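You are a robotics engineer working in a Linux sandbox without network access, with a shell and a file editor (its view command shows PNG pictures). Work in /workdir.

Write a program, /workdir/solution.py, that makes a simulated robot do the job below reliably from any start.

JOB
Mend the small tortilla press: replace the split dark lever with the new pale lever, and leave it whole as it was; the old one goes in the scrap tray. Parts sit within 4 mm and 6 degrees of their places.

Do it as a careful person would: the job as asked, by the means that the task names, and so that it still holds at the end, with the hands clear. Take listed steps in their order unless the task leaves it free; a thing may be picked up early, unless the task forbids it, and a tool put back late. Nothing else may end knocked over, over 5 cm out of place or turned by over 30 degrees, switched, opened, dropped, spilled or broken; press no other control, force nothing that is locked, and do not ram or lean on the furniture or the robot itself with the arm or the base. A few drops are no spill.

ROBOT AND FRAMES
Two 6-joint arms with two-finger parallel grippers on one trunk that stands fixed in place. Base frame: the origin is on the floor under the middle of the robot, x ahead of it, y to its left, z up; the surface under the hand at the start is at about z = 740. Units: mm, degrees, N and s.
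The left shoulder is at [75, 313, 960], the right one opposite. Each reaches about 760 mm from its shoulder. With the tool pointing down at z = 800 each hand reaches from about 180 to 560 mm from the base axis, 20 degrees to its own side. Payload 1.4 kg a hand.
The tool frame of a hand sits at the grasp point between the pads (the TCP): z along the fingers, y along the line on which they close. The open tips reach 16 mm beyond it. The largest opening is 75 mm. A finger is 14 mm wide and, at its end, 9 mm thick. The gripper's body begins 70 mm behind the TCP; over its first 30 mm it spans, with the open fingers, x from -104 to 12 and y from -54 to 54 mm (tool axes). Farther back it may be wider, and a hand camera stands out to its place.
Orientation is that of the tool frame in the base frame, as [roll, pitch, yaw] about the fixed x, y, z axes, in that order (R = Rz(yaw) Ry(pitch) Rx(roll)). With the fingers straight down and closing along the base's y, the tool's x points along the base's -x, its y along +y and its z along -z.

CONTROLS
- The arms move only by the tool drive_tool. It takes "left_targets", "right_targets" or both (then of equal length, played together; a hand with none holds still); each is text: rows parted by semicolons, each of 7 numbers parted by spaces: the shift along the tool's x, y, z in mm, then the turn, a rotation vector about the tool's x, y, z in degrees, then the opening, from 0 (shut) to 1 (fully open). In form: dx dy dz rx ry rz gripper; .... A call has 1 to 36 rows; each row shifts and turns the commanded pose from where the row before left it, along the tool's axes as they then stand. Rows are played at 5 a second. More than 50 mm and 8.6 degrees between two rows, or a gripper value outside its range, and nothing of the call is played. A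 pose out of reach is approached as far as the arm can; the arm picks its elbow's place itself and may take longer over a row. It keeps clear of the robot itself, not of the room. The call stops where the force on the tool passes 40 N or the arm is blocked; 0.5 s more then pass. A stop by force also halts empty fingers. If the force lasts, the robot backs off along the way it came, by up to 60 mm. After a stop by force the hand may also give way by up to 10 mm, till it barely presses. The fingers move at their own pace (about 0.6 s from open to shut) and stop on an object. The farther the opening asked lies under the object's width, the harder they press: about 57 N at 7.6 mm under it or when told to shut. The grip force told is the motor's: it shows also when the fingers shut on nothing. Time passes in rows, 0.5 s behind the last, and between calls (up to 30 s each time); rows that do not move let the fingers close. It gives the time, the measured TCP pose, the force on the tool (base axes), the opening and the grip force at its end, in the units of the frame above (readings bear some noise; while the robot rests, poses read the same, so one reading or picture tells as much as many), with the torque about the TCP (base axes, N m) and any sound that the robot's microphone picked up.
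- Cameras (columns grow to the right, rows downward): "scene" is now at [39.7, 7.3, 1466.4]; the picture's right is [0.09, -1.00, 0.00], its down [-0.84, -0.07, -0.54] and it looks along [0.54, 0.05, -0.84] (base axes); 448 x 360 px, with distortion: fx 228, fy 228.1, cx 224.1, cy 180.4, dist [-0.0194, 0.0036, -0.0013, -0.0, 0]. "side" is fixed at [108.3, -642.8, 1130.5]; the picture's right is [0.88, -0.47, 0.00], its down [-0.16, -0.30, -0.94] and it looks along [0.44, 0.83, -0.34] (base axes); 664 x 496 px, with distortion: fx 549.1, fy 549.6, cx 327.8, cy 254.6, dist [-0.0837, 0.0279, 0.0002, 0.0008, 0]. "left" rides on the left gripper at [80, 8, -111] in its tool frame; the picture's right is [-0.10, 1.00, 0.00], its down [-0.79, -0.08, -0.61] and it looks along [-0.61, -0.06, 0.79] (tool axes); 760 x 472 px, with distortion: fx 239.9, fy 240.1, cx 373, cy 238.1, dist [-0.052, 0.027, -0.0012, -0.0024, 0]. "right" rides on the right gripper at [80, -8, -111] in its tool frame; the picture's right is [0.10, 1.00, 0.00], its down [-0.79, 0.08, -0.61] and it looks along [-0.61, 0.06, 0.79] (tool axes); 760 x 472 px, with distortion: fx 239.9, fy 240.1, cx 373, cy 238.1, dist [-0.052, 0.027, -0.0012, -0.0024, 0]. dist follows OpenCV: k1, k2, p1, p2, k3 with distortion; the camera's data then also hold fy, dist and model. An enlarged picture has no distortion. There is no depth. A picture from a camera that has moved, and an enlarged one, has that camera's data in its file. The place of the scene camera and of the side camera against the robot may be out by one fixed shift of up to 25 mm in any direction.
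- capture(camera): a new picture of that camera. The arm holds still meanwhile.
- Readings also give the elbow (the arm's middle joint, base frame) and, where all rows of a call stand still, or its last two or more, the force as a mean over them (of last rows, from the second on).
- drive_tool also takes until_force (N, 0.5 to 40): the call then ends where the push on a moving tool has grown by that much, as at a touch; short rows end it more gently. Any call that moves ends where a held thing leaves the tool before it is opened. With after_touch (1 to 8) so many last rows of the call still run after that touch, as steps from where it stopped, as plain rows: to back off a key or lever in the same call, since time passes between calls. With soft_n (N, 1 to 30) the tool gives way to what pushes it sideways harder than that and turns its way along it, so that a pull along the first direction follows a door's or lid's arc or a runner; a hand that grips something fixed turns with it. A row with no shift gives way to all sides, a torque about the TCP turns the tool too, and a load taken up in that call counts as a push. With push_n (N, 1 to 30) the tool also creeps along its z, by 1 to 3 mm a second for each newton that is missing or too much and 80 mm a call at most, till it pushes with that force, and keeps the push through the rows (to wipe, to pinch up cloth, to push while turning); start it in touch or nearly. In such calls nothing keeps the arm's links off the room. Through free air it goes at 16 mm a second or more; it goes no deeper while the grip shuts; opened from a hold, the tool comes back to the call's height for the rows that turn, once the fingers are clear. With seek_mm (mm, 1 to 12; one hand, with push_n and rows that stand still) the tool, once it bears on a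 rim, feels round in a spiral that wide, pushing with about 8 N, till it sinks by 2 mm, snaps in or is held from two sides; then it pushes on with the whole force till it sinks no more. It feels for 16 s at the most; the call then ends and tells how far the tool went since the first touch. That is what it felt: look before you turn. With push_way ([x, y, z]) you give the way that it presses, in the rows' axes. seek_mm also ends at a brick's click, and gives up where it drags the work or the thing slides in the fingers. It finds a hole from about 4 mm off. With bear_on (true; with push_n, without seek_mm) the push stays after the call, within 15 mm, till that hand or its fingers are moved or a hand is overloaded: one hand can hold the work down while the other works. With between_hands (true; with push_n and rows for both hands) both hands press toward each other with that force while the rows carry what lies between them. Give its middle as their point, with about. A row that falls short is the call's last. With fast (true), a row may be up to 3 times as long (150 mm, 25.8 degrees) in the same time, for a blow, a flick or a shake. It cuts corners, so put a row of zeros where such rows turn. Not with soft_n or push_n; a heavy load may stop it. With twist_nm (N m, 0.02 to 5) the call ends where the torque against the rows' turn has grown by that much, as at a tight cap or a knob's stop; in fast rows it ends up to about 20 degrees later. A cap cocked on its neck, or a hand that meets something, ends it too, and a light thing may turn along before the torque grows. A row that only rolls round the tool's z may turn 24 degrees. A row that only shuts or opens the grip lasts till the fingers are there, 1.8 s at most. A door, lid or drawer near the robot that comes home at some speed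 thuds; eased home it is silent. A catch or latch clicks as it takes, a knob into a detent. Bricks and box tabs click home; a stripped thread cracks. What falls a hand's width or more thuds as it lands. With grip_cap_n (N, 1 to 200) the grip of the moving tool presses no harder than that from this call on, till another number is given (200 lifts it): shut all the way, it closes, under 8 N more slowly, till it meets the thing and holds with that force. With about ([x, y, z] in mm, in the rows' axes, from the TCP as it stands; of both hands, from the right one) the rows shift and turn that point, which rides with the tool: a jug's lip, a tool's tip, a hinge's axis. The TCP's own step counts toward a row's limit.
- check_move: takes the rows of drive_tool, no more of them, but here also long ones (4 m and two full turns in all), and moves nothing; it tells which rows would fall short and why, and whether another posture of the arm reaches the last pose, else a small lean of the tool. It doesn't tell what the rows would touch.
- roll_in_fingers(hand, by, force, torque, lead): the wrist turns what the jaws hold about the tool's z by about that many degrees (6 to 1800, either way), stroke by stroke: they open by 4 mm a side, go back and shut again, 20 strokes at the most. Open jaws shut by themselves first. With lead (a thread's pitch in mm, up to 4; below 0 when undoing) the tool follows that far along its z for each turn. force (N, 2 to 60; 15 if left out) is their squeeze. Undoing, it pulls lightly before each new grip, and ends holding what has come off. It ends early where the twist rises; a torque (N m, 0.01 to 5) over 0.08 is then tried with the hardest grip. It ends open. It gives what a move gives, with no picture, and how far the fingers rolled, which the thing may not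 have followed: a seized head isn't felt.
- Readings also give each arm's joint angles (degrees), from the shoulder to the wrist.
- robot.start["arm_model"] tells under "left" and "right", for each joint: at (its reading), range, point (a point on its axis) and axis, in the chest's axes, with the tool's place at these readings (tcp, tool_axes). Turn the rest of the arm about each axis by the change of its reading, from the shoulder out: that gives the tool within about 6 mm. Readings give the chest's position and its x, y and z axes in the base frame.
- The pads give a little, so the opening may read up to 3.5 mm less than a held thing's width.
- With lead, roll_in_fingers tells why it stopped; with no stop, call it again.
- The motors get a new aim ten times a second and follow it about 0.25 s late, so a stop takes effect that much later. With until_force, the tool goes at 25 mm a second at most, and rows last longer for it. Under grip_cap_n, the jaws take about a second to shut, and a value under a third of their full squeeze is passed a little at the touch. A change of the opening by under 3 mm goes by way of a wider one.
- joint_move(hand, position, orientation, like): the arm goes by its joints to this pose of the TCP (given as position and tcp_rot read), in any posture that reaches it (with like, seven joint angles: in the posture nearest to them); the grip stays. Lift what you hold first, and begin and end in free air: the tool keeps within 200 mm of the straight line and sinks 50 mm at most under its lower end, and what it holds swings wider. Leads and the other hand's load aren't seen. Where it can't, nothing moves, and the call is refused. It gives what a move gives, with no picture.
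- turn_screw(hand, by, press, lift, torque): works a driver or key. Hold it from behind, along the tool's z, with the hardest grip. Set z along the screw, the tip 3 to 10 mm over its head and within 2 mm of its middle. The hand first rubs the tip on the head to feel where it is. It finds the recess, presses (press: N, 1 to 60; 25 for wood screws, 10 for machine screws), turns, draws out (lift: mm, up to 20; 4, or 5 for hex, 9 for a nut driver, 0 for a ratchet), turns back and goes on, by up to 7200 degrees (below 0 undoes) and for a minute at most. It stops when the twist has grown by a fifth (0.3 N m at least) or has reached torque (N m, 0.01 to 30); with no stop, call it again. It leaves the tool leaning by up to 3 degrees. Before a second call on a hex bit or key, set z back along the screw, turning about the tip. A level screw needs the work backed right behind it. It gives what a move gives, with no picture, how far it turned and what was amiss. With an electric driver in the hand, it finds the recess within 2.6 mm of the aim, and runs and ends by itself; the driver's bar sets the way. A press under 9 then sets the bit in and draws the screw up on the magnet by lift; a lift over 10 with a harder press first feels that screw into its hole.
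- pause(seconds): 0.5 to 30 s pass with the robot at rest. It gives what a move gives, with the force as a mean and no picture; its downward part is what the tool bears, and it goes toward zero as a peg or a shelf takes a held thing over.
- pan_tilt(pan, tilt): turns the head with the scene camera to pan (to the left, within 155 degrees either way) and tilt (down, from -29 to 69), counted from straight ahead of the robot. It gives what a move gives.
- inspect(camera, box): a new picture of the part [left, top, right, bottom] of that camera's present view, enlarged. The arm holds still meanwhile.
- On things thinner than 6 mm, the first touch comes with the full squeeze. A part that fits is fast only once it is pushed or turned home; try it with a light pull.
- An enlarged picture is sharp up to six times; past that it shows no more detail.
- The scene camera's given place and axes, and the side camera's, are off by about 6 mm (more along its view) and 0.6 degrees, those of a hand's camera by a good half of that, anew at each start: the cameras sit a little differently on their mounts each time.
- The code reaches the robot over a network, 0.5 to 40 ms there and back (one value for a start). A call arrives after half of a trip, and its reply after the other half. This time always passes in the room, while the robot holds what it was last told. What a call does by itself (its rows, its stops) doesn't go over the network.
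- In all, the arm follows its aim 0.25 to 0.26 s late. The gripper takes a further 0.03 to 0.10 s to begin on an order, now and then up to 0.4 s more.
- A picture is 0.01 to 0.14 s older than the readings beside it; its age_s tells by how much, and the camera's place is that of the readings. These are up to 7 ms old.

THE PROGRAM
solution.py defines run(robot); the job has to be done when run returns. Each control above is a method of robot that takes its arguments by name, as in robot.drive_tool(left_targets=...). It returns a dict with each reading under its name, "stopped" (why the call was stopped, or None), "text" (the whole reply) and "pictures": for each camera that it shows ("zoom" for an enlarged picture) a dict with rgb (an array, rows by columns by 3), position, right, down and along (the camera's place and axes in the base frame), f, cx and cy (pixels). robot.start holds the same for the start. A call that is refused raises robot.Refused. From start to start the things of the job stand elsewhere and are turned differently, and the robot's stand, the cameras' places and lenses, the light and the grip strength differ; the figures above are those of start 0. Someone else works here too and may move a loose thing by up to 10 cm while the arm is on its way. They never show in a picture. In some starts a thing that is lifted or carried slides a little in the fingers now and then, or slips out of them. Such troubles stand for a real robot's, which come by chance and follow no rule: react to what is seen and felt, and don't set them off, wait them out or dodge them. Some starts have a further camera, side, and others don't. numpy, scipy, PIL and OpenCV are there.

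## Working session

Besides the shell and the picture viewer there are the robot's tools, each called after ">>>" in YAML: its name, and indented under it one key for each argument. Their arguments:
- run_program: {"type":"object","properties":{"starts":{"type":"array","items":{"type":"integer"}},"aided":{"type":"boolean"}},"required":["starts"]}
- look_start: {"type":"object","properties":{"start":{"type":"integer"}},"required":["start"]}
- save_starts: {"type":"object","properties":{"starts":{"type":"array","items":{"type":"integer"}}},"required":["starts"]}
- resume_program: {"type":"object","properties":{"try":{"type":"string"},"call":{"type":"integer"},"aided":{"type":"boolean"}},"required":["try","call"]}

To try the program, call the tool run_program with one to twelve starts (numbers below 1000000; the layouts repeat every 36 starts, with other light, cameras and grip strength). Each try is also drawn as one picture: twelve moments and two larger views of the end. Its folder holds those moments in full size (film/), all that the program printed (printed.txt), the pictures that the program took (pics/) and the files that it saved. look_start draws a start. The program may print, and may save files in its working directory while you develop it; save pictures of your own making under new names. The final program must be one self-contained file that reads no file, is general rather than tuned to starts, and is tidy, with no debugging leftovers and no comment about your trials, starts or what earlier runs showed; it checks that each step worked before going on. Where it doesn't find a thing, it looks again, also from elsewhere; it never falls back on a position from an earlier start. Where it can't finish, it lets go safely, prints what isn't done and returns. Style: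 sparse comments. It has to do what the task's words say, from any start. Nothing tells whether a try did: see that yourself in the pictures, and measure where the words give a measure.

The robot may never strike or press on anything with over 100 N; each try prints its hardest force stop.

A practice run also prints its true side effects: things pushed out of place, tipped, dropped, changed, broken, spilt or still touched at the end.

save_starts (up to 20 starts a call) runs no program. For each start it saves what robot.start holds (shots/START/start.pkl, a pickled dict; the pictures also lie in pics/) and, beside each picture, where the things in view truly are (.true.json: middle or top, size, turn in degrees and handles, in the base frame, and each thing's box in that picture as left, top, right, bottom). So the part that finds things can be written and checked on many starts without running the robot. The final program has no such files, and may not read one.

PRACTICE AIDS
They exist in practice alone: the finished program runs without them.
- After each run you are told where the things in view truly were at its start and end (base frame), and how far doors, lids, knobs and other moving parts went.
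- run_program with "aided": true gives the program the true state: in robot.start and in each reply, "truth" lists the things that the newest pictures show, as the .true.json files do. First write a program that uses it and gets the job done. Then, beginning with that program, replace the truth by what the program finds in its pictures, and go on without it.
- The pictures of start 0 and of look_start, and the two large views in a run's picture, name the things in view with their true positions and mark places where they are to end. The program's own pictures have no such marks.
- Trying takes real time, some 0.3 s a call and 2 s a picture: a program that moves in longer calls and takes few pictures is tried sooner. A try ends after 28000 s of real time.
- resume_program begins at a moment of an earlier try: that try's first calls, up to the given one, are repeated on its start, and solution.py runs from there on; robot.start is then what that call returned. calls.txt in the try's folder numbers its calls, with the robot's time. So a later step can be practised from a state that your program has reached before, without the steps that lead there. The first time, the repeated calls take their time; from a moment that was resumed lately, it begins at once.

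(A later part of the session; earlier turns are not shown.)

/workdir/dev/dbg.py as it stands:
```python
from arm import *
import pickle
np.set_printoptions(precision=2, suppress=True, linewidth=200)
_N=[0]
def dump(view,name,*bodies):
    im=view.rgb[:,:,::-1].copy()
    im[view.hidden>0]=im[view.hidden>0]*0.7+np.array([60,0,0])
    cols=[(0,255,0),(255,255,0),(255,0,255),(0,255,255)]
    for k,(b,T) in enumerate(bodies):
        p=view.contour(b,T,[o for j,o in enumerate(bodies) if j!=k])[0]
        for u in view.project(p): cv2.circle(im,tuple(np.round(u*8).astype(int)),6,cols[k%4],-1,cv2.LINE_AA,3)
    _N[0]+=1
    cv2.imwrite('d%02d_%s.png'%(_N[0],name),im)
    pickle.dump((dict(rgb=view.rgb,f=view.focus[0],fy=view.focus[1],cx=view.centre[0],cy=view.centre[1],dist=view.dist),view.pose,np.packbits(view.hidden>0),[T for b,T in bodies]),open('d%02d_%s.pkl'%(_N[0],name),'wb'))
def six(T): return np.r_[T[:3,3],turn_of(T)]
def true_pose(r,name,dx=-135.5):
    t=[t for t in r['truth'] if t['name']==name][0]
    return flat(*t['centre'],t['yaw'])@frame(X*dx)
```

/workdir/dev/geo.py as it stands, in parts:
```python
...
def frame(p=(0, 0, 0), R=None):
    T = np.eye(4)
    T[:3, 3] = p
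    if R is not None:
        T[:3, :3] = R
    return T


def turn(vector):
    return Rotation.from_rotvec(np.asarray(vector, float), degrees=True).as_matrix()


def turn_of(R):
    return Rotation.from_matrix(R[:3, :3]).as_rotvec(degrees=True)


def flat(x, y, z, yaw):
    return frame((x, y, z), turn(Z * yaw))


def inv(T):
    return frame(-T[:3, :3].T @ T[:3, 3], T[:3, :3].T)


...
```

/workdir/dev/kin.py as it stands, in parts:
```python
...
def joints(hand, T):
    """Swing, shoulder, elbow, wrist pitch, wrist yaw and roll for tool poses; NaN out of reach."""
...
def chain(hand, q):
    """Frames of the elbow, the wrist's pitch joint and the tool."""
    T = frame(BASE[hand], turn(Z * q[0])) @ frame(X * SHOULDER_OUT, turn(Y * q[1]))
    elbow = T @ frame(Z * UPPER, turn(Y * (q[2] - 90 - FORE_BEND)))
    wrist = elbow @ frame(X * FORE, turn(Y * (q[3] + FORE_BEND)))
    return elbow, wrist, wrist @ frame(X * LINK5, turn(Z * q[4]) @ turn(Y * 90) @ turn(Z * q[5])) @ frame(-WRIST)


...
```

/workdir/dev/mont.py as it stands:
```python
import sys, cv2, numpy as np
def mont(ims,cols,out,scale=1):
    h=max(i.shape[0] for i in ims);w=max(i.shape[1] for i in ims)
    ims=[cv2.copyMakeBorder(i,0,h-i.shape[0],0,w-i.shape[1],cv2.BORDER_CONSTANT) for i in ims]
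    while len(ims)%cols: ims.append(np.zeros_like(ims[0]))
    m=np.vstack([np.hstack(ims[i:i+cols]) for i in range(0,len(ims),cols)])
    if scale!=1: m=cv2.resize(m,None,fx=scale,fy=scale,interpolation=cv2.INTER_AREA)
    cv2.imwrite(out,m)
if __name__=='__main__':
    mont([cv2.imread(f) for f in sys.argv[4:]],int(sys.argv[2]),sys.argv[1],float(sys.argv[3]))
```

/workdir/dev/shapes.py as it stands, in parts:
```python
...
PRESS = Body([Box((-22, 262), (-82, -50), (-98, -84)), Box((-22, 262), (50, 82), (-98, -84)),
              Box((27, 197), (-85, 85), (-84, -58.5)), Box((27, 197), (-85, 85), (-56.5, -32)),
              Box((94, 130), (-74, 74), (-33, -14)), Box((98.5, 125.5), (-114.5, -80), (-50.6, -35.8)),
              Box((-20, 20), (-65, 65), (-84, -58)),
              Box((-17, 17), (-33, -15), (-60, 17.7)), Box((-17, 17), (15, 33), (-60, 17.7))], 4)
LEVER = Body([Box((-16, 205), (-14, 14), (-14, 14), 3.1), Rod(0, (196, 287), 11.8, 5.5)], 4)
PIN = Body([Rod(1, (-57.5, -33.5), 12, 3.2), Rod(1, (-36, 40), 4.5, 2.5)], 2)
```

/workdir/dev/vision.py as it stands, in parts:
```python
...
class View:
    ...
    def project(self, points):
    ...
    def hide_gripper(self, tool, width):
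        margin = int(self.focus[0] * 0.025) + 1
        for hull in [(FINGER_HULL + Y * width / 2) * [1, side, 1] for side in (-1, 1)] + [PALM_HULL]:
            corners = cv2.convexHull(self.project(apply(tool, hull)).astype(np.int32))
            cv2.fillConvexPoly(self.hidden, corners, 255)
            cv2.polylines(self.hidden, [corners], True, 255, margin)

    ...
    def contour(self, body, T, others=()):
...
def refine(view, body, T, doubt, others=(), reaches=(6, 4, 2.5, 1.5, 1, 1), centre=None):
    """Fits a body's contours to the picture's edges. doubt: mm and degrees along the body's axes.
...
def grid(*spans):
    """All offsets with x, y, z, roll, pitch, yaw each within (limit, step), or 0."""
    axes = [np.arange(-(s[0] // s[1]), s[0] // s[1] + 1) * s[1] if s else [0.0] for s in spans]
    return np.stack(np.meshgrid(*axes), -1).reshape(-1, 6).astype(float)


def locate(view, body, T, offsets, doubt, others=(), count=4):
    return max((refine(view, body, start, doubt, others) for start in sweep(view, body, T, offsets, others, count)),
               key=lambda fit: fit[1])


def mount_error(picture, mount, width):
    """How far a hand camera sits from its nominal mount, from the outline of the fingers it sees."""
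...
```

>>> run_program:
  starts: [7,8,11,13,19,20,24,30]
  aided: true

```text
start 7: the program ran to its end; ended at 121 s after 71 calls; force stops 0; side effects: none; picture: runs/010_start7/film.png
truly, at the start (base frame, mm): small tortilla press middle [397.0, 5.0, 798.0], turned -104.0 degrees; new pale lever middle [446.0, -202.0, 754.0], turned 4.0 degrees; red-knobbed pivot pin middle [418.0, 123.0, 838.0], turned -104.0 degrees; split dark lever middle [393.0, -10.0, 838.0], turned -104.0 degrees; mend tray top [412.0, -300.0, 744.0], turned -90.0 degrees; small tortilla press lid middle [397.0, 13.0, 797.0], turned to -0.0 degrees (shut 0.0, open 105.0); scrap tray middle [412.0, -300.0, 757.0], turned -90.0 degrees
truly, at the end (base frame, mm): small tortilla press middle [397.0, 5.0, 798.0], turned -104.0 degrees; new pale lever middle [446.0, -202.0, 754.0], turned 4.0 degrees; red-knobbed pivot pin middle [418.0, 123.0, 838.0], turned -104.0 degrees; split dark lever middle [393.0, -10.0, 838.0], turned -104.0 degrees; mend tray top [412.0, -300.0, 744.0], turned -90.0 degrees; scrap tray middle [412.0, -300.0, 757.0], turned -90.0 degrees
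truly, parts that move: small tortilla press lid turns from 0 (shut) to 105 (open) degrees: -0 at the start, -0 to -0 on the way, -0 at the end

start 8: the program ran to its end; ended at 106 s after 65 calls; force stops 0; side effects: none; picture: runs/010_start8/film.png
truly, at the start (base frame, mm): small tortilla press middle [518.0, 200.0, 798.0], turned -40.0 degrees; new pale lever middle [505.0, -38.0, 754.0], turned 174.0 degrees; red-knobbed pivot pin middle [421.0, 271.0, 838.0], turned -40.0 degrees; split dark lever middle [530.0, 190.0, 838.0], turned -40.0 degrees; mend tray top [527.0, -172.0, 744.0], turned 82.0 degrees; small tortilla press lid middle [510.0, 203.0, 797.0], turned to -0.0 degrees (shut 0.0, open 105.0); scrap tray middle [527.0, -172.0, 757.0], turned 82.0 degrees
truly, at the end (base frame, mm): small tortilla press middle [518.0, 200.0, 798.0], turned -40.0 degrees; new pale lever middle [505.0, -38.0, 754.0], turned 174.0 degrees; red-knobbed pivot pin middle [421.0, 271.0, 838.0], turned -40.0 degrees; split dark lever middle [530.0, 190.0, 838.0], turned -40.0 degrees; mend tray top [527.0, -172.0, 744.0], turned 82.0 degrees; small tortilla press lid middle [510.0, 203.0, 797.0], turned to -0.0 degrees (shut 0.0, open 105.0)
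truly, parts that move: small tortilla press lid turns from 0 (shut) to 105 (open) degrees: -0 at the start, -0 to -0 on the way, -0 at the end

start 11: the program ran to its end; ended at 114 s after 71 calls; force stops 0; side effects: none; picture: runs/010_start11/film.png
truly, at the start (base frame, mm): small tortilla press middle [442.0, 5.0, 798.0], turned -56.0 degrees; new pale lever middle [517.0, -234.0, 754.0], turned 2.0 degrees; red-knobbed pivot pin middle [368.0, 100.0, 838.0], turned -56.0 degrees; split dark lever middle [451.0, -8.0, 838.0], turned -56.0 degrees; mend tray top [462.0, -350.0, 744.0], turned -90.0 degrees; scrap tray middle [462.0, -350.0, 757.0], turned -90.0 degrees; small tortilla press lid middle [436.0, 11.0, 797.0], turned to -0.0 degrees (shut 0.0, open 105.0)
truly, at the end (base frame, mm): small tortilla press middle [442.0, 5.0, 798.0], turned -56.0 degrees; new pale lever middle [517.0, -234.0, 754.0], turned 2.0 degrees; red-knobbed pivot pin middle [368.0, 100.0, 838.0], turned -56.0 degrees; split dark lever middle [451.0, -8.0, 838.0], turned -56.0 degrees; mend tray top [462.0, -350.0, 744.0], turned -90.0 degrees; scrap tray middle [462.0, -350.0, 757.0], turned -90.0 degrees
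truly, parts that move: small tortilla press lid turns from 0 (shut) to 105 (open) degrees: -0 at the start, -0 to -0 on the way, -0 at the end

start 13: the program ran to its end; ended at 118 s after 71 calls; force stops 0; side effects: none; picture: runs/010_start13/film.png
truly, at the start (base frame, mm): small tortilla press middle [537.0, 56.0, 798.0], turned -72.0 degrees; new pale lever middle [511.0, -180.0, 754.0], turned 172.0 degrees; red-knobbed pivot pin middle [492.0, 168.0, 838.0], turned -72.0 degrees; split dark lever middle [542.0, 41.0, 838.0], turned -72.0 degrees; mend tray top [512.0, -300.0, 744.0], turned -90.0 degrees; small tortilla press lid middle [533.0, 63.0, 797.0], turned to -0.0 degrees (shut 0.0, open 105.0); scrap tray middle [512.0, -300.0, 757.0], turned -90.0 degrees
truly, at the end (base frame, mm): small tortilla press middle [537.0, 56.0, 798.0], turned -72.0 degrees; new pale lever middle [511.0, -180.0, 754.0], turned 172.0 degrees; red-knobbed pivot pin middle [492.0, 168.0, 838.0], turned -72.0 degrees; split dark lever middle [542.0, 41.0, 838.0], turned -72.0 degrees; mend tray top [512.0, -300.0, 744.0], turned -90.0 degrees; scrap tray middle [512.0, -300.0, 757.0], turned -90.0 degrees
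truly, parts that move: small tortilla press lid turns from 0 (shut) to 105 (open) degrees: -0 at the start, -0 to -0 on the way, -0 at the end

start 19: the program ran to its end; ended at 120 s after 71 calls; force stops 0; side effects: none; picture: runs/010_start19/film.png
truly, at the start (base frame, mm): small tortilla press middle [438.0, 68.0, 798.0], turned -84.0 degrees; new pale lever middle [252.0, -33.0, 754.0], turned -75.0 degrees; red-knobbed pivot pin middle [416.0, 187.0, 838.0], turned -84.0 degrees; split dark lever middle [439.0, 53.0, 838.0], turned -84.0 degrees; mend tray top [362.0, -300.0, 744.0], turned -90.0 degrees; small tortilla press lid middle [435.0, 76.0, 797.0], turned to -0.0 degrees (shut 0.0, open 105.0); scrap tray middle [362.0, -300.0, 757.0], turned -90.0 degrees; leaflet middle [672.0, 2.0, 873.0], turned -85.0 degrees
truly, at the end (base frame, mm): small tortilla press middle [438.0, 68.0, 798.0], turned -84.0 degrees; new pale lever middle [252.0, -33.0, 754.0], turned -75.0 degrees; red-knobbed pivot pin middle [416.0, 187.0, 838.0], turned -84.0 degrees; split dark lever middle [439.0, 53.0, 838.0], turned -84.0 degrees; mend tray top [362.0, -300.0, 744.0], turned -90.0 degrees; scrap tray middle [362.0, -300.0, 757.0], turned -90.0 degrees
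truly, parts that move: small tortilla press lid turns from 0 (shut) to 105 (open) degrees: -0 at the start, -0 to -0 on the way, -0 at the end

start 20: the program ran to its end; ended at 120 s after 72 calls; force stops 0; side effects: none; picture: runs/010_start20/film.png
truly, at the start (base frame, mm): small tortilla press middle [371.0, 204.0, 798.0], turned -147.0 degrees; new pale lever middle [397.0, -59.0, 754.0], turned -9.0 degrees; red-knobbed pivot pin middle [467.0, 276.0, 838.0], turned -147.0 degrees; split dark lever middle [358.0, 195.0, 838.0], turned -147.0 degrees; mend tray top [362.0, -200.0, 744.0], turned -90.0 degrees; scrap tray middle [362.0, -200.0, 757.0], turned -90.0 degrees; small tortilla press lid middle [376.0, 210.0, 797.0], turned to -0.0 degrees (shut 0.0, open 105.0)
truly, at the end (base frame, mm): small tortilla press middle [371.0, 204.0, 798.0], turned -147.0 degrees; new pale lever middle [397.0, -59.0, 754.0], turned -9.0 degrees; red-knobbed pivot pin middle [467.0, 276.0, 838.0], turned -147.0 degrees; split dark lever middle [358.0, 195.0, 838.0], turned -147.0 degrees; mend tray top [362.0, -200.0, 744.0], turned -90.0 degrees; small tortilla press lid middle [376.0, 210.0, 797.0], turned to -0.0 degrees (shut 0.0, open 105.0); scrap tray middle [362.0, -200.0, 757.0], turned -90.0 degrees
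truly, parts that move: small tortilla press lid turns from 0 (shut) to 105 (open) degrees: -0 at the start, -0 to -0 on the way, -0 at the end

start 24: the program ran to its end; ended at 108 s after 65 calls; force stops 0; side effects: none; picture: runs/010_start24/film.png
truly, at the start (base frame, mm): small tortilla press middle [558.0, 182.0, 798.0], turned -101.0 degrees; new pale lever middle [506.0, -64.0, 754.0], turned 170.0 degrees; red-knobbed pivot pin middle [573.0, 301.0, 838.0], turned -101.0 degrees; split dark lever middle [555.0, 167.0, 838.0], turned -101.0 degrees; mend tray top [512.0, -200.0, 744.0], turned -90.0 degrees; small tortilla press lid middle [558.0, 190.0, 797.0], turned to -0.0 degrees (shut 0.0, open 105.0); scrap tray middle [512.0, -200.0, 757.0], turned -90.0 degrees
truly, at the end (base frame, mm): small tortilla press middle [558.0, 182.0, 798.0], turned -101.0 degrees; new pale lever middle [506.0, -64.0, 754.0], turned 170.0 degrees; red-knobbed pivot pin middle [573.0, 301.0, 838.0], turned -101.0 degrees; split dark lever middle [555.0, 167.0, 838.0], turned -101.0 degrees; mend tray top [512.0, -200.0, 744.0], turned -90.0 degrees; scrap tray middle [512.0, -200.0, 757.0], turned -90.0 degrees
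truly, parts that move: small tortilla press lid turns from 0 (shut) to 105 (open) degrees: -0 at the start, -0 to -0 on the way, -0 at the end

start 30: the program ran to its end; ended at 104 s after 65 calls; force stops 0; side effects: none; picture: runs/010_start30/film.png
truly, at the start (base frame, mm): small tortilla press middle [495.0, 195.0, 798.0], turned -58.0 degrees; new pale lever middle [423.0, -37.0, 754.0], turned -8.0 degrees; red-knobbed pivot pin middle [424.0, 292.0, 838.0], turned -58.0 degrees; split dark lever middle [504.0, 182.0, 838.0], turned -58.0 degrees; mend tray top [462.0, -150.0, 744.0], turned -90.0 degrees; scrap tray middle [462.0, -150.0, 757.0], turned -90.0 degrees; small tortilla press lid middle [489.0, 201.0, 797.0], turned to -0.0 degrees (shut 0.0, open 105.0)
truly, at the end (base frame, mm): small tortilla press middle [495.0, 195.0, 798.0], turned -58.0 degrees; new pale lever middle [423.0, -37.0, 754.0], turned -8.0 degrees; red-knobbed pivot pin middle [424.0, 292.0, 838.0], turned -58.0 degrees; split dark lever middle [504.0, 182.0, 838.0], turned -58.0 degrees; mend tray top [462.0, -150.0, 744.0], turned -90.0 degrees; small tortilla press lid middle [489.0, 201.0, 797.0], turned to -0.0 degrees (shut 0.0, open 105.0)
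truly, parts that move: small tortilla press lid turns from 0 (shut) to 105 (open) degrees: -0 at the start, -0 to -0 on the way, -0 at the end
```

```bash
cd /workdir/dev; cat > t6.py <<'E'
from dbg import *
from mont import mont
import glob,time
ims=[];out=[]
for i in (7,8,11,13,19,20,24,30):
    l=pickle.load(open(f'../runs/010_start{i}/log.pkl','rb'));P=l['P']
    for h in ('left','right'):
        vs=[v for v in l['views'] if v[0]==h]
        pic,read,w=l['fing'+h];m=vs[0][4]
        x,q=mount_error(pic,m,w);m=frame(x)@m
        print(i,h,'mount',x.round(1),round(q,2))
        for _,pic,read,w,_ in vs:
            v=View(pic,read@m);v.hide_gripper(read,w)
            oth=lambda T:[(LEVER,T),(PIN,T)]
            T,q=locate(v,PRESS,P,grid((36,3),(36,3),0,0,0,(6,3)),[20,20,20,5,5,5],oth(P),8)
            T,q=refine(v,PRESS,T,[10,10,10,3,3,3],oth(T),(3,2,1.5,1,1))
            true=P@inv(T)@read
            D=inv(read)@true
            print('   q%.2f'%q,'j',joints(h,read).round(0),'dp',(true-read)[:3,3].round(1),'tw',turn_of(D).round(1))
            out.append((i,h,q,read,true))
            im=v.rgb[:,:,::-1].copy()
            for u in v.project(v.contour(PRESS,T,oth(T))[0]): cv2.circle(im,tuple(np.round(u).astype(int)),2,(0,255,0),-1)
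            if i in (8,24): ims.append(im)
pickle.dump(out,open('/tmp/err.pkl','wb'))
mont(ims,4,'/tmp/m.png',0.5)
E
time python3 t6.py | cut -c1-110 | sed 's/\. / /g; s/  */ /g'
```

```text
7 left mount [ 2.2 3.5 -2.6] 0.77
 q0.72 j [-41 25 89 56 -0 0.] dp [-3.1 4.9 -0.3] tw [-1.7 0.5 -8.1]
 q0.58 j [-32 30 84 57 -23 68.] dp [-7.3 12.6 -2.1] tw [-0.9 0.9 -8.5]
 q0.70 j [-50 30 84 57 18 -62.] dp [ 3.8 4.2 -0.7] tw [-1.5 -1.4 -7.8]
 q0.77 j [-41 -16 145 15 -0 0.] dp [-3.4 5.4 -2.8] tw [-1.6 0.5 -7.8]
 q0.74 j [-38 44 60 78 -10 103.] dp [-2.8 14.2 -0.6] tw [ 0.9 1.2 -8.5]
7 right mount [-3.6 0.4 8.9] 0.75
 q0.86 j [42 26 88 56 1 -0.] dp [-0.7 -0.7 -0.6] tw [ 0.3 0.2 -0.3]
 q0.70 j [ 33 32 81 57 23 -67.] dp [ 2.7 -2.7 -3.5] tw [-0.9 -0.4 -0.2]
 q0.84 j [ 50 31 82 58 -18 62.] dp [-1.6 -0.1 -2.3] tw [ 0.2 0 -0.3]
 q0.82 j [ 43 -14 144 15 -0 -0.] dp [-1.5 -2.6 -0.6] tw [ 0.1 -0.1 -0.8]
 q0.72 j [ 39 46 58 79 10 -103.] dp [ 0.6 -0.6 -1 ] tw [ 0.2 0.7 -0.1]
8 left mount [ 1.2 -2.7 2.7] 0.82
 q0.77 j [-12 30 82 58 -0 -0.] dp [-0.2 2.7 0.3] tw [-1 1.6 3.8]
 q0.72 j [ -3 35 77 59 -24 67.] dp [ 1.3 -0.6 -0.9] tw [0.6 1.8 3.5]
 q0.84 j [-20 34 77 59 18 -62.] dp [-3.3 1 -0.5] tw [-1.7 0.1 4.4]
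 q0.51 j [-13 -10 141 13 0 -0.] dp [-2.5 4.2 -3.5] tw [-0.5 0.1 4 ]
 q0.73 j [ -9 45 60 78 -10 103.] dp [ 2.6 -1.8 0.4] tw [1.2 0.8 3.6]
8 right mount [ 0.2 -1 -1.1] 0.78
 q0.72 j [48 57 36 79 0 0.] dp [-6 -8.9 -4.1] tw [ 0.9 -0.1 -0.6]
 q0.85 j [ 40 57 39 75 23 -66.] dp [ 2.3 -6 -3.4] tw [-1.8 0.1 -0.9]
 q0.82 j [ 54 56 41 75 -17 60.] dp [ 1.7 -9.7 -5.8] tw [ 0.9 1.1 -2 ]
 q0.86 j [48 33 88 23 -0 -0.] dp [ 2.7 -7.6 -6.4] tw [-0.8 1.8 -1.9]
11 left mount [-1.9 -2.6 0.5] 0.8
 q0.53 j [-38 33 77 60 -0 -0.] dp [-2.2 16.1 -2.6] tw [-0.2 1.5 -2.8]
 q0.52 j [-29 39 71 61 -23 67.] dp [ 0 17.2 -0.5] tw [ 1.9 1.4 -3.8]
 q0.79 j [-46 37 72 61 18 -61.] dp [ 5.5 12.2 -6 ] tw [-3.8 1.6 -0.6]
 q0.48 j [-38 -7 139 13 0 -0.] dp [-15 34.5 1 ] tw [ 0.2 -0.3 -3 ]
 q0.73 j [-35 49 52 81 -10 103.] dp [ 1.8 11.8 -4.1] tw [ 3.7 -0.6 -2.6]
11 right mount [1.9 2.6 4.5] 0.8
 q0.50 j [39 34 75 61 0 -0.] dp [14.1 26.6 4.6] tw [ 1.2 0.8 -2.9]
 q0.78 j [ 30 40 68 62 23 -67.] dp [-0.7 12.6 5.5] tw [ 6.7 -0.3 -5.3]
 q0.45 j [ 46 39 69 62 -18 61.] dp [13 29.2 -0.3] tw [ 2 1.2 -3.3]
 q0.30 j [ 39 -5 138 13 0 0.] dp [-2.7 0 -0.2] tw [-3.6 -0.1 -4.4]
 q0.78 j [ 36 44 60 78 10 -103.] dp [ 0.2 17.7 4.9] tw [ 5.2 3.6 -3.8]
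13 left mount [-2.5 0.2 1.2] 0.75
 q0.77 j [-27 48 52 71 0 -0.] dp [-1 2.8 -0.5] tw [ 0.8 1.4 -1.9]
 q0.78 j [-19 55 42 73 -23 66.] dp [-1.4 4.9 -1 ] tw [ 1.3 -0.4 -2.6]
 q0.80 j [-34 54 43 73 18 -60.] dp [ 0.3 3.8 -2 ] tw [-1.1 1.6 -1.5]
 q0.71 j [-27 5 128 12 0 -0.] dp [-2.8 2.1 -3.4] tw [ 0.4 1.1 -1.6]
 q0.78 j [-24 47 55 80 -10 103.] dp [-1.1 4.4 -0.8] tw [ 0.8 -1.4 -2.2]
13 right mount [-7.4 -1.6 4.6] 0.59
 q0.84 j [37 56 37 77 0 -0.] dp [-1.1 -4.1 -2.6] tw [-0.9 0.6 0.1]
 q0.81 j [ 29 56 42 73 23 -66.] dp [-0.8 -5.1 -2.4] tw [-0.9 -1.2 0.5]
 q0.84 j [ 44 54 45 73 -18 61.] dp [-1.1 -5.9 -4 ] tw [ 0.3 0.9 -0.1]
 q0.79 j [ 37 17 113 15 0 -0.] dp [-1.8 -5.1 -3.5] tw [-1 0.5 -0.2]
 q0.81 j [ 34 47 56 79 10 -103.] dp [-0.4 -4.6 -2 ] tw [-0.3 -1.7 0.4]
19 left mount [-0.1 -0.3 -3.2] 0.81
 q0.81 j [-32 24 91 56 -0 0.] dp [-0.1 -0.8 0.3] tw [-0.7 -1 2.5]
 q0.77 j [-22 29 86 56 -23 68.] dp [ 0.6 -2 0.9] tw [-1.1 0.4 2.9]
 q0.85 j [-40 28 87 56 18 -62.] dp [-2.4 -0.9 0.2] tw [ 0.4 -1 2.1]
 q0.77 j [-32 -17 146 16 0 -0.] dp [-1.1 0 2 ] tw [-0.6 -1.2 2.7]
 q0.69 j [-28 43 63 76 -10 104.] dp [ 0.5 -4 0.5] tw [-0.8 1 2.5]
19 right mount [ 2.7 2.3 -3.8] 0.78
 q0.81 j [45 45 57 68 0 0.] dp [-2.2 8.3 1.7] tw [-1.3 -3.1 -2.6]
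 q0.83 j [ 36 52 48 70 23 -66.] dp [-0.6 8.2 3.1] tw [ 2.5 -2.2 -3.8]
 q0.86 j [ 51 50 50 70 -18 61.] dp [-5.5 9.1 1.8] tw [-3 -0.5 -1.5]
 q0.55 j [ 44 3 129 13 -0 0.] dp [ 7 20.2 -0.6] tw [-2.9 -2.2 -2.3]
 q0.78 j [ 41 44 61 77 10 -103.] dp [-1.2 10.2 1.7] tw [ 3.6 -0.3 -2.9]
20 left mount [-2.5 0.3 -0.2] 0.76
 q0.79 j [-17 -1 120 50 -0 -0.] dp [-0.1 5.5 -1.8] tw [-1.3 3.8 1.2]
 q0.79 j [ -4 6 117 50 -24 72.] dp [-0.8 1.8 -3.8] tw [ 2.7 1.9 -0.3]
 q0.83 j [-29 3 119 50 18 -66.] dp [ 1 9.4 -3.8] tw [-3.9 0.3 2.3]
 q0.53 j [-22 -34 143 46 7 -23.] dp [-12.4 6.9 -0.7] tw [-3 0.5 2.4]
 q0.84 j [-13 16 103 62 -11 106.] dp [ 1.1 4.9 -2.2] tw [3.8 0.3 0.2]
20 right mount [ 0.2 -6.9 1.8] 0.81
 q0.74 j [58 56 38 77 1 -0.] dp [-0 0.7 -2.2] tw [ 0.9 -0.1 -1.3]
 q0.79 j [ 50 54 45 72 23 -66.] dp [ 0.9 0.8 -1.8] tw [ 1 0.8 -1.3]
 q0.82 j [ 65 53 47 71 -18 61.] dp [-0.5 -0.5 -2.7] tw [ 0.2 -0.3 -1.1]
 q0.77 j [ 58 16 114 15 0 0.] dp [-0.9 -1.1 -0.7] tw [ 0.7 -0 -1.7]
 q0.79 j [ 55 46 58 79 10 -103.] dp [ 1.3 2.9 -0.9] tw [ 0.4 1.2 -1 ]
24 left mount [ 2.1 0.3 -2 ] 0.81
 q0.78 j [-13 40 65 65 -1 0.] dp [-2.1 3.3 -0.5] tw [1.4 1.8 0.5]
 q0.81 j [ -5 47 57 66 -23 66.] dp [-1.1 2.7 -0.6] tw [ 1.8 -0.5 -0.2]
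 q0.73 j [-21 46 58 67 18 -61.] dp [-2.1 3.7 -2.1] tw [-1.2 2.2 1 ]
 q0.85 j [-14 -0 133 12 0 -0.] dp [-2.4 2 -4.1] tw [1.1 1.4 0.6]
 q0.74 j [-10 45 59 78 -10 104.] dp [-0.4 1.5 -0.4] tw [ 1.2 -1.6 0.2]
24 right mount [-1.7 -3 2.5] 0.77
 q0.74 j [44 55 41 75 0 0.] dp [-1.8 -0.8 -1.4] tw [ 0.1 -0.7 1.1]
 q0.82 j [ 36 54 45 72 23 -66.] dp [-0.3 -3.8 -0.4] tw [ 0.4 -0.2 1.2]
 q0.81 j [ 51 53 45 73 -18 61.] dp [-2 0.6 -1.9] tw [-0.4 -0.7 1.2]
 q0.83 j [44 36 83 26 -0 0.] dp [-3.4 -1.9 -1 ] tw [-0.3 -0.6 0.9]
30 left mount [ 1.7 -5.7 -4.7] 0.72
 q0.75 j [-14 25 89 56 -0 -0.] dp [-0.3 -1.1 2.4] tw [-0.3 -2.6 -1.5]
 q0.77 j [ -4 30 84 57 -23 68.] dp [-1.2 2 3 ] tw [-1.9 -0.8 -0.9]
 q0.87 j [-22 29 85 56 18 -62.] dp [ 0.3 -1.8 3 ] tw [ 1.6 -1.7 -2.2]
 q0.53 j [-13 -15 145 15 0 0.] dp [ 8 -8.4 1.5] tw [-1 -1.5 -1.9]
 q0.73 j [-10 45 60 78 -10 103.] dp [-0.4 0.7 2.5] tw [-1.9 0.3 -1.2]
30 right mount [ 1.9 -0.4 4 ] 0.76
 q0.80 j [49 58 33 79 0 0.] dp [-5.7 10.6 -0.1] tw [-1.6 -3.9 1.4]
 q0.53 j [ 41 58 37 75 23 -66.] dp [-5.8 13.2 1.4] tw [ 2.1 -2.8 0.1]
 q0.51 j [ 55 56 41 75 -17 61.] dp [-7.7 21.7 -2.7] tw [-0.8 -2.3 4.1]
 q0.58 j [49 30 94 21 -0 0.] dp [ 6.4 20.2 3.2] tw [-1.2 -0.9 1.9]
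real	0m53.969s
user	0m53.238s
sys	0m1.872s
```

View /tmp/m.png

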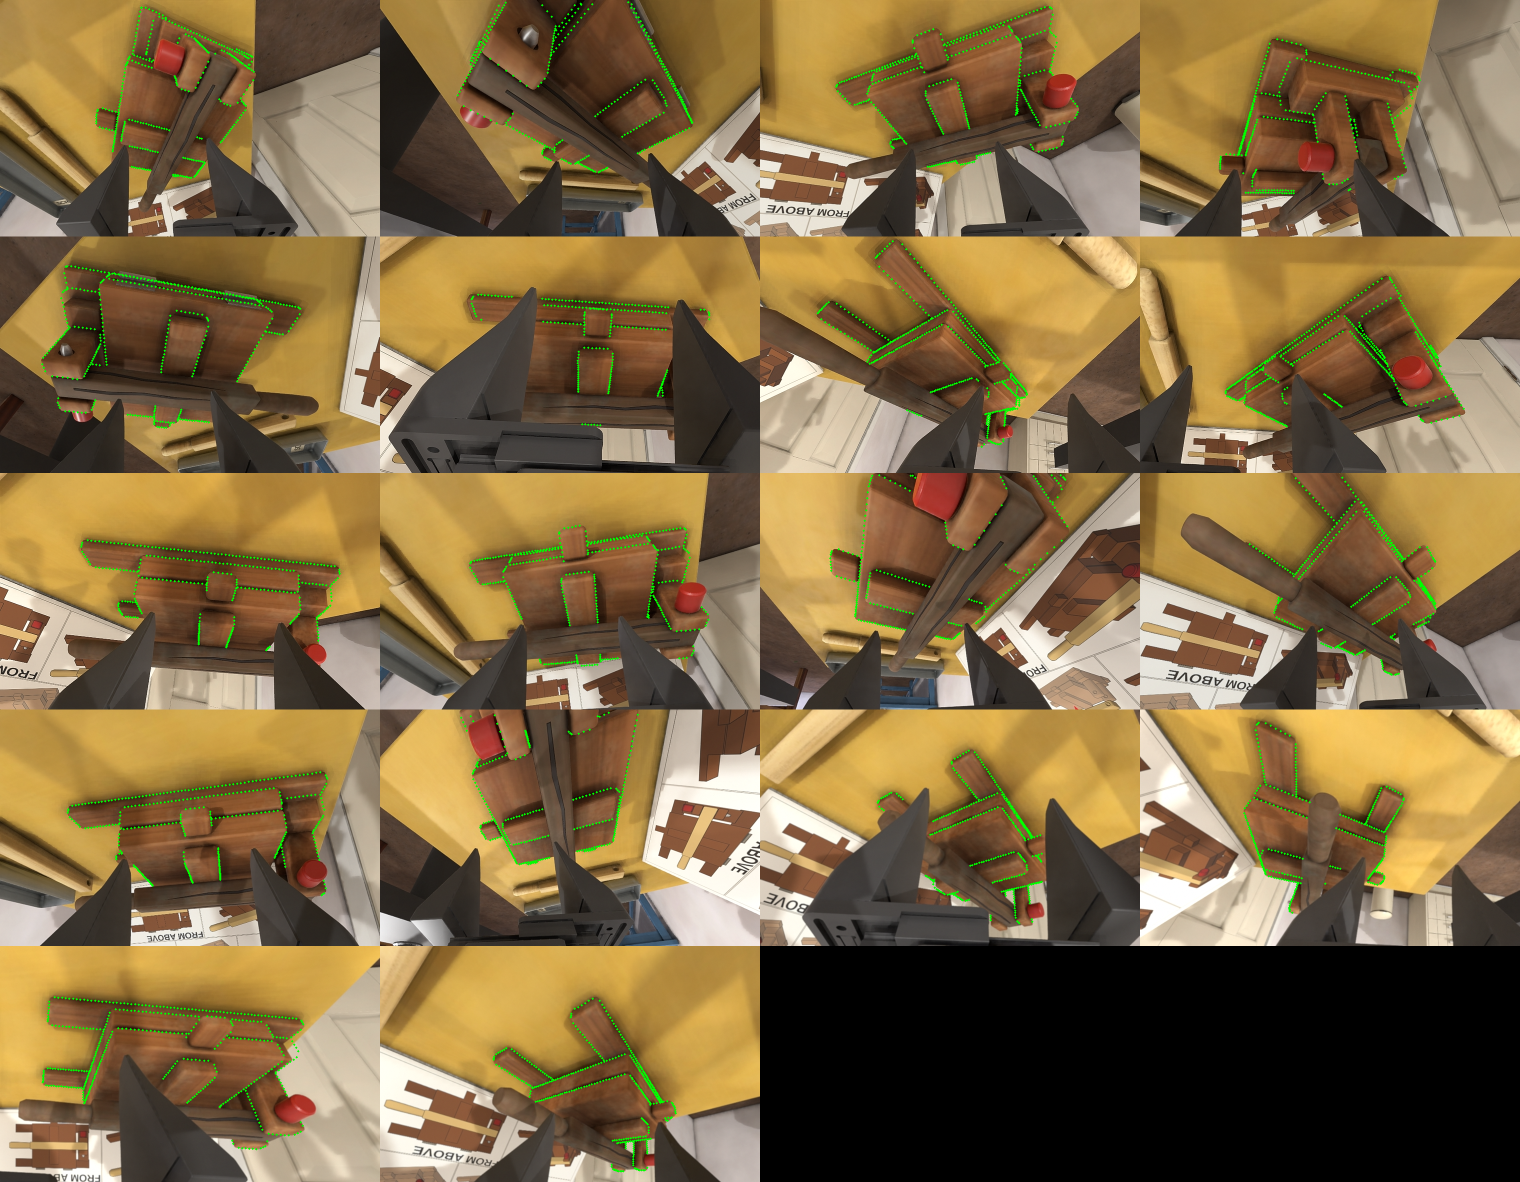

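```bash
cd /workdir/dev; cat > t7.py <<'E'
from dbg import *
from scipy.optimize import least_squares
out=pickle.load(open('/tmp/err.pkl','rb'))
for i in (7,8,11,13,19,20,24,30):
    l=pickle.load(open(f'../runs/010_start{i}/log.pkl','rb'));P=l['P']
    D=[o for o in out if o[0]==i and o[2]>0.68]
    def res(x):
        r=[]
        for _,h,q,read,true in D:
            k=0 if h=='left' else 1
            T=chain(h,joints(h,read)+x[6*k:6*k+6])[2]@frame(x[15+3*k:18+3*k]*0,turn(x[15+3*k:18+3*k]))
            t=P@flat(x[12],x[13],0,x[14])@inv(P)@true
            r.append(np.r_[(T-t)[:3,3],3*turn_of(inv(T)@t)])
        return np.r_[np.ravel(r),x[:12]*0.2,x[12:14]*2,x[14]*3,x[15:]*3]
    s=least_squares(res,np.zeros(21));r=res(s.x)[:6*len(D)].reshape(-1,6)
    print(i,'L',s.x[:6].round(1),'R',s.x[6:12].round(1),s.x[12:].round(1),'\n   rms',np.sqrt((r**2).mean(0)).round(1),'max',np.abs(r).max(0).round(1),len(D))
E
python3 t7.py
```

```text
7 L [ 0.5 -0.4  0.8  0.4  1.5 -7.6] R [-0.1  0.   0.3 -0.3 -0.1 -0.7] [-0.1  0.2  0.1  0.  -0.2 -0.1 -0.1  0.   0.1] 
   rms [1.1 0.9 0.9 1.  0.9 0.6] max [2.6 1.6 1.7 2.4 1.8 1.2] 9
8 L [-0.4  1.  -1.7  1.8  0.9  3.7] R [-0.5  0.7 -0.4  1.4  0.3 -1.8] [-0.2  0.4 -0.1 -0.2  0.3 -0.1 -0.1 -0.4 -0. ] 
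   rms [2.6 0.6 0.8 1.6 1.6 1. ] max [6.4 0.9 1.4 3.8 4.1 2.3] 8
11 L [ 1.4  3.3 -4.6  5.   0.3 -0.4] R [ 2.5 -5.2  8.2 -9.6 -2.7 -0.8] [-0.2 -0.   0.3  0.   0.1 -0.3  0.2 -0.2  0. ] 
   rms [0.6 1.6 1.1 1.3 0.3 0.4] max [0.9 2.2 1.6 2.1 0.6 0.7] 4
13 L [ 0.8  0.3 -0.2  1.1 -1.1 -0.9] R [-0.7 -0.1  0.7  0.3  1.2 -0.3] [-0.5 -0.2 -0.2  0.   0.1 -0.1  0.1 -0.3 -0. ] 
   rms [0.8 0.5 0.6 0.5 0.4 0.5] max [1.4 0.8 1.1 1.  0.6 0.9] 10
19 L [-0.6 -0.6  0.8 -1.1  0.7  1.7] R [ 0.5 -2.6  4.3 -4.8  1.2 -2. ] [-0.   0.6  0.2 -0.3 -0.   0.1  0.2  0.  -0.1] 
   rms [0.8 0.8 0.9 0.5 0.3 0.4] max [1.5 2.  1.8 0.9 0.7 0.9] 9
20 L [ 0.3  2.9 -2.7  3.4  1.2  1.6] R [ 0.4 -0.2  0.8 -0.9 -0.7 -0.9] [ 0.2 -0.4 -0.1 -0.   0.  -0.1  0.3  0.3  0.1] 
   rms [0.8 1.7 1.2 0.4 0.4 0.6] max [1.4 3.3 2.5 1.  0.7 1.3] 9
24 L [ 0.8  0.6 -0.8  1.6 -1.4  1.6] R [ 0.2 -1.2  2.4 -1.5 -0.2  1.6] [-0.3 -0.5 -0.2  0.1  0.2 -0.1 -0.  -0.3 -0.1] 
   rms [1.1 1.  1.  0.7 0.4 0.4] max [1.8 2.5 2.1 1.4 0.7 0.9] 9
30 L [-0.  -1.9  2.4 -2.5  0.3 -1.9] R [ 0.5 -4.7  8.9 -7.5  1.5  1.7] [ 0.2  0.3  0.3 -0.1 -0.4  0.1 -0.  -0.3  0. ] 
   rms [0.5 1.  0.8 0.2 0.5 0.2] max [0.9 1.8 1.4 0.4 0.8 0.3] 5
```

```bash
cd /workdir/dev; cat > t8.py <<'E'
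from dbg import *
out=pickle.load(open('/tmp/err.pkl','rb'))
for i in (7,8,11,13,19,20,24,30):
  for hh in ('left','right'):
    o=''
    for _,h,q,read,true in [o for o in out if o[0]==i and o[2]>0.68 and o[1]==hh]:
        j=joints(h,read);S=turn(-Z*j[0])
        o+=' | '+' '.join('%.1f'%v for v in S@turn_of(true[:3,:3]@read[:3,:3].T))+' ; '+' '.join('%.0f'%v for v in S@(true-read)[:3,3])
    print(i,hh[0],o)
E
python3 t8.py
```

```text
7 l  | 0.3 0.5 8.3 ; -6 2 -0 | 0.7 -1.7 7.9 ; -1 6 -1 | -3.2 0.5 7.3 ; -6 2 -3 | 1.7 2.0 8.2 ; -11 9 -1
7 r  | -0.3 0.2 0.3 ; -1 0 -1 | 0.6 0.5 0.5 ; 1 -4 -3 | -0.1 0.2 0.3 ; -1 1 -2 | -0.5 -0.1 0.6 ; -3 -1 -1 | -0.6 -0.4 0.1 ; 0 -1 -1
8 l  | 1.6 1.6 -3.6 ; -1 3 0 | 2.0 -0.3 -3.4 ; 1 -1 -1 | 1.2 2.8 -3.5 ; -3 -0 -0 | 0.9 0.3 -3.8 ; 3 -1 0
8 r  | -1.0 -0.1 0.4 ; -11 -1 -4 | 0.4 1.2 1.6 ; -2 -6 -3 | 0.3 1.8 1.6 ; -7 -7 -6 | -0.4 1.8 2.0 ; -4 -7 -6
11 l  | 0.1 3.7 1.9 ; -5 12 -6 | 0.4 4.1 1.9 ; -5 11 -4
11 r  | -2.7 -7.9 1.9 ; 6 11 5 | -2.2 -6.4 2.8 ; 10 14 5
13 l  | -1.1 1.4 1.7 ; -2 2 -1 | -1.2 2.0 1.8 ; -3 4 -1 | -1.2 1.2 1.8 ; -2 3 -2 | -1.3 1.1 1.1 ; -3 1 -3 | -1.1 1.5 2.0 ; -3 4 -1
13 r  | 0.9 0.6 0.0 ; -3 -3 -3 | 1.5 0.5 -0.1 ; -3 -4 -2 | 0.7 0.7 -0.1 ; -5 -3 -4 | 0.7 0.5 0.8 ; -4 -3 -3 | 1.5 0.8 -0.4 ; -3 -4 -2
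19 l  | 1.1 -1.0 -2.3 ; 0 -1 0 | 1.1 -1.9 -2.1 ; 1 -2 1 | 1.1 -0.1 -2.1 ; -1 -2 0 | 2.1 -1.2 -1.8 ; -1 -1 2 | 0.7 -1.4 -2.3 ; 2 -3 0
19 r  | 0.8 -3.2 2.7 ; 4 7 2 | 0.6 -4.4 2.4 ; 4 7 3 | 0.6 -2.3 2.5 ; 4 10 2 | 1.2 -3.9 2.3 ; 6 8 2
20 l  | 1.5 3.8 -1.0 ; -2 5 -2 | 1.1 3.0 -0.8 ; -1 2 -4 | 1.5 4.3 -0.9 ; -4 9 -4 | 1.3 3.5 -0.9 ; -0 5 -2
20 r  | -1.1 -0.1 1.2 ; 1 0 -2 | -1.3 -1.0 0.8 ; 1 -0 -2 | -0.5 0.4 1.0 ; -1 0 -3 | -1.5 -0.0 1.0 ; -1 0 -1 | -1.1 -0.9 1.0 ; 3 1 -1
24 l  | -1.3 1.8 -0.7 ; -3 3 -0 | -1.2 1.4 -0.5 ; -1 3 -1 | -1.3 2.4 -0.5 ; -3 3 -2 | -0.5 1.4 -1.1 ; -3 1 -4 | -1.3 1.5 -0.4 ; -1 1 -0
24 r  | 0.1 -0.7 -1.1 ; -2 1 -1 | 0.3 0.1 -1.3 ; -2 -3 -0 | -0.3 -1.0 -1.0 ; -1 2 -2 | 0.7 -0.6 -0.6 ; -4 1 -1
30 l  | 0.1 -2.6 1.5 ; -0 -1 2 | -0.3 -1.6 1.6 ; -1 2 3 | 0.5 -2.8 1.6 ; 1 -2 3 | -0.1 -1.7 1.5 ; -1 1 2
30 r  | 1.8 -3.8 -1.2 ; 4 11 -0
```

```bash
cd /workdir/dev; cat > t9.py <<'E'
from dbg import *
from scipy.optimize import least_squares
out=pickle.load(open('/tmp/err.pkl','rb'))
def mA(h,read,x):
    S=turn(Z*joints(h,read)[0]);return frame(read[:3,3]+x[:3],turn(S@x[3:])@read[:3,:3])
def mB(h,read,x):
    return frame(read[:3,3]+x[:3],chain(h,joints(h,read)+np.r_[0,0,0,x[3:]])[2][:3,:3])
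def mk(n,k):
    return lambda h,read,x:frame(x[:3])@chain(h,joints(h,read)+np.r_[k*x[4],np.array(n)*x[3],x[4:]])[2]
for name,m in (('A',mA),('B',mB),('N',mk((.85,-1.2,1.35),-.4)),('N0',mk((.85,-1.2,1.35),0)),('N2',mk((.6,-.8,1.2),-.4)),('N3',mk((1,-1.6,1.6),-.4)),('W',mk((0,0,1),0))):
    R=[]
    for i in (7,8,11,13,19,20,24,30):
      for hh in ('left','right'):
        D=[o for o in out if o[0]==i and o[2]>0.72 and o[1]==hh]
        e=lambda o,x:np.r_[(m(hh,o[3],x)-o[4])[:3,3],turn_of(inv(m(hh,o[3],x))@o[4])]
        for a in D:
            x=least_squares(lambda x:e(a,x),np.zeros(6)).x
            R+=[e(b,x) for b in D if b is not a]
    R=np.array(R);print(name,np.sqrt((R**2).mean(0)).round(2),np.abs(R).max(0).round(1))
E
python3 t9.py
```

```text
A [2.29 2.38 1.37 0.83 0.74 0.49] [8.7 8.8 3.7 4.6 4.6 2.1]
B [2.29 2.38 1.37 0.46 0.48 0.35] [8.7 8.8 3.7 2.2 1.9 1.5]
N [2.23 1.8  1.78 0.45 0.5  0.35] [8.9 7.7 5.4 2.1 2.  1.5]
N0 [2.22 1.81 1.78 0.46 0.48 0.35] [8.8 7.8 5.4 2.2 1.9 1.5]
N2 [2.08 1.48 1.43 0.45 0.5  0.35] [8.9 5.8 4.2 2.1 2.  1.5]
N3 [2.44 2.09 1.97 0.45 0.5  0.35] [9.  9.4 6.  2.1 2.  1.5]
W [1.92 1.14 0.93 0.46 0.48 0.35] [8.8 3.  2.4 2.2 1.9 1.5]
```

```bash
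cd /workdir/dev; python3 - <<'E'
s=open('t9.py').read()
s=s.replace("for name,m in (","""def mS(h,read,x):
    q=joints(h,read);return frame(turn(Z*q[0])@x[:3])@chain(h,q+np.r_[0,0,0,x[3:]])[2]
def mJ(h,read,x):
    return chain(h,joints(h,read)+x)[2]
for name,m in (('S',mS),('J',mJ),""")
s=s.replace("o[2]>0.72","o[2]>0.725")
open('t9.py','w').write(s)
E
python3 t9.py; python3 - <<'E'
import sys;sys.path.insert(0,'/workdir/dev')
import pickle,numpy as np
for i in (7,8,11,13,19,20,24,30):
    l=pickle.load(open(f'/workdir/runs/010_start{i}/log.pkl','rb'));s=l['start']
    print(i,s['chest position'],s['left_position'],s['right_position'],np.round(l['scene']['position'],1),l['scene']['rgb'].shape)
E
```

```text
S [1.28 1.91 0.9  0.35 0.37 0.27] [3.9 6.9 2.3 0.9 1.  0.7]
J [1.75 1.99 1.98 0.39 0.42 0.27] [7.4 6.9 6.5 1.5 1.1 0.8]
A [1.69 2.43 1.38 0.82 0.69 0.46] [5.9 8.8 3.7 4.6 4.6 2.1]
B [1.69 2.43 1.38 0.35 0.37 0.27] [5.9 8.8 3.7 0.9 1.  0.7]
N [1.66 1.84 1.81 0.35 0.39 0.27] [5.3 7.7 5.4 1.  1.2 0.8]
N0 [1.64 1.84 1.81 0.35 0.37 0.27] [6.  7.8 5.4 0.9 1.  0.7]
N2 [1.39 1.51 1.44 0.35 0.39 0.27] [4.1 5.8 4.2 1.  1.2 0.8]
N3 [1.97 2.13 2.01 0.35 0.39 0.27] [6.8 9.4 6.  1.  1.2 0.8]
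W [1.05 1.14 0.9  0.35 0.37 0.27] [3.1 3.  2.3 0.9 1.  0.7]
7 [-0.0, 0.1, 960.1] [317.1, 114.2, 980.4] [302.9, -137.9, 976.7] [ 3.6100e+01 -1.0000e-01  1.4629e+03] (358, 448, 3)
8 [-0.0, 0.1, 960.1] [314.3, 243.9, 976.6] [266.4, -45.6, 977.4] [  35.9    0.  1462.7] (358, 448, 3)
11 [0.1, -0.1, 960.0] [282.7, 423.7, 974.3] [304.0, -242.8, 977.6] [3.5900e+01 1.0000e-01 1.4627e+03] (358, 448, 3)
13 [0.0, -0.0, 960.0] [308.4, 139.2, 976.8] [295.0, -155.1, 1018.8] [ 3.6000e+01 -1.0000e-01  1.4627e+03] (358, 448, 3)
19 [-0.1, 0.1, 960.0] [292.6, 161.1, 1009.9] [251.0, -107.5, 1025.5] [3.6000e+01 1.0000e-01 1.4628e+03] (358, 448, 3)
20 [-0.2, 0.1, 960.0] [209.7, 511.0, 1019.9] [267.1, -43.0, 978.3] [  36.    -0.  1462.7] (358, 448, 3)
24 [0.1, 0.0, 959.9] [325.5, 219.0, 977.1] [262.6, -71.5, 977.2] [ 3.6100e+01 -2.0000e-01  1.4629e+03] (358, 448, 3)
30 [0.1, 0.1, 960.0] [212.1, 507.3, 1027.9] [269.9, -46.4, 975.9] [3.6000e+01 2.0000e-01 1.4628e+03] (358, 448, 3)
```

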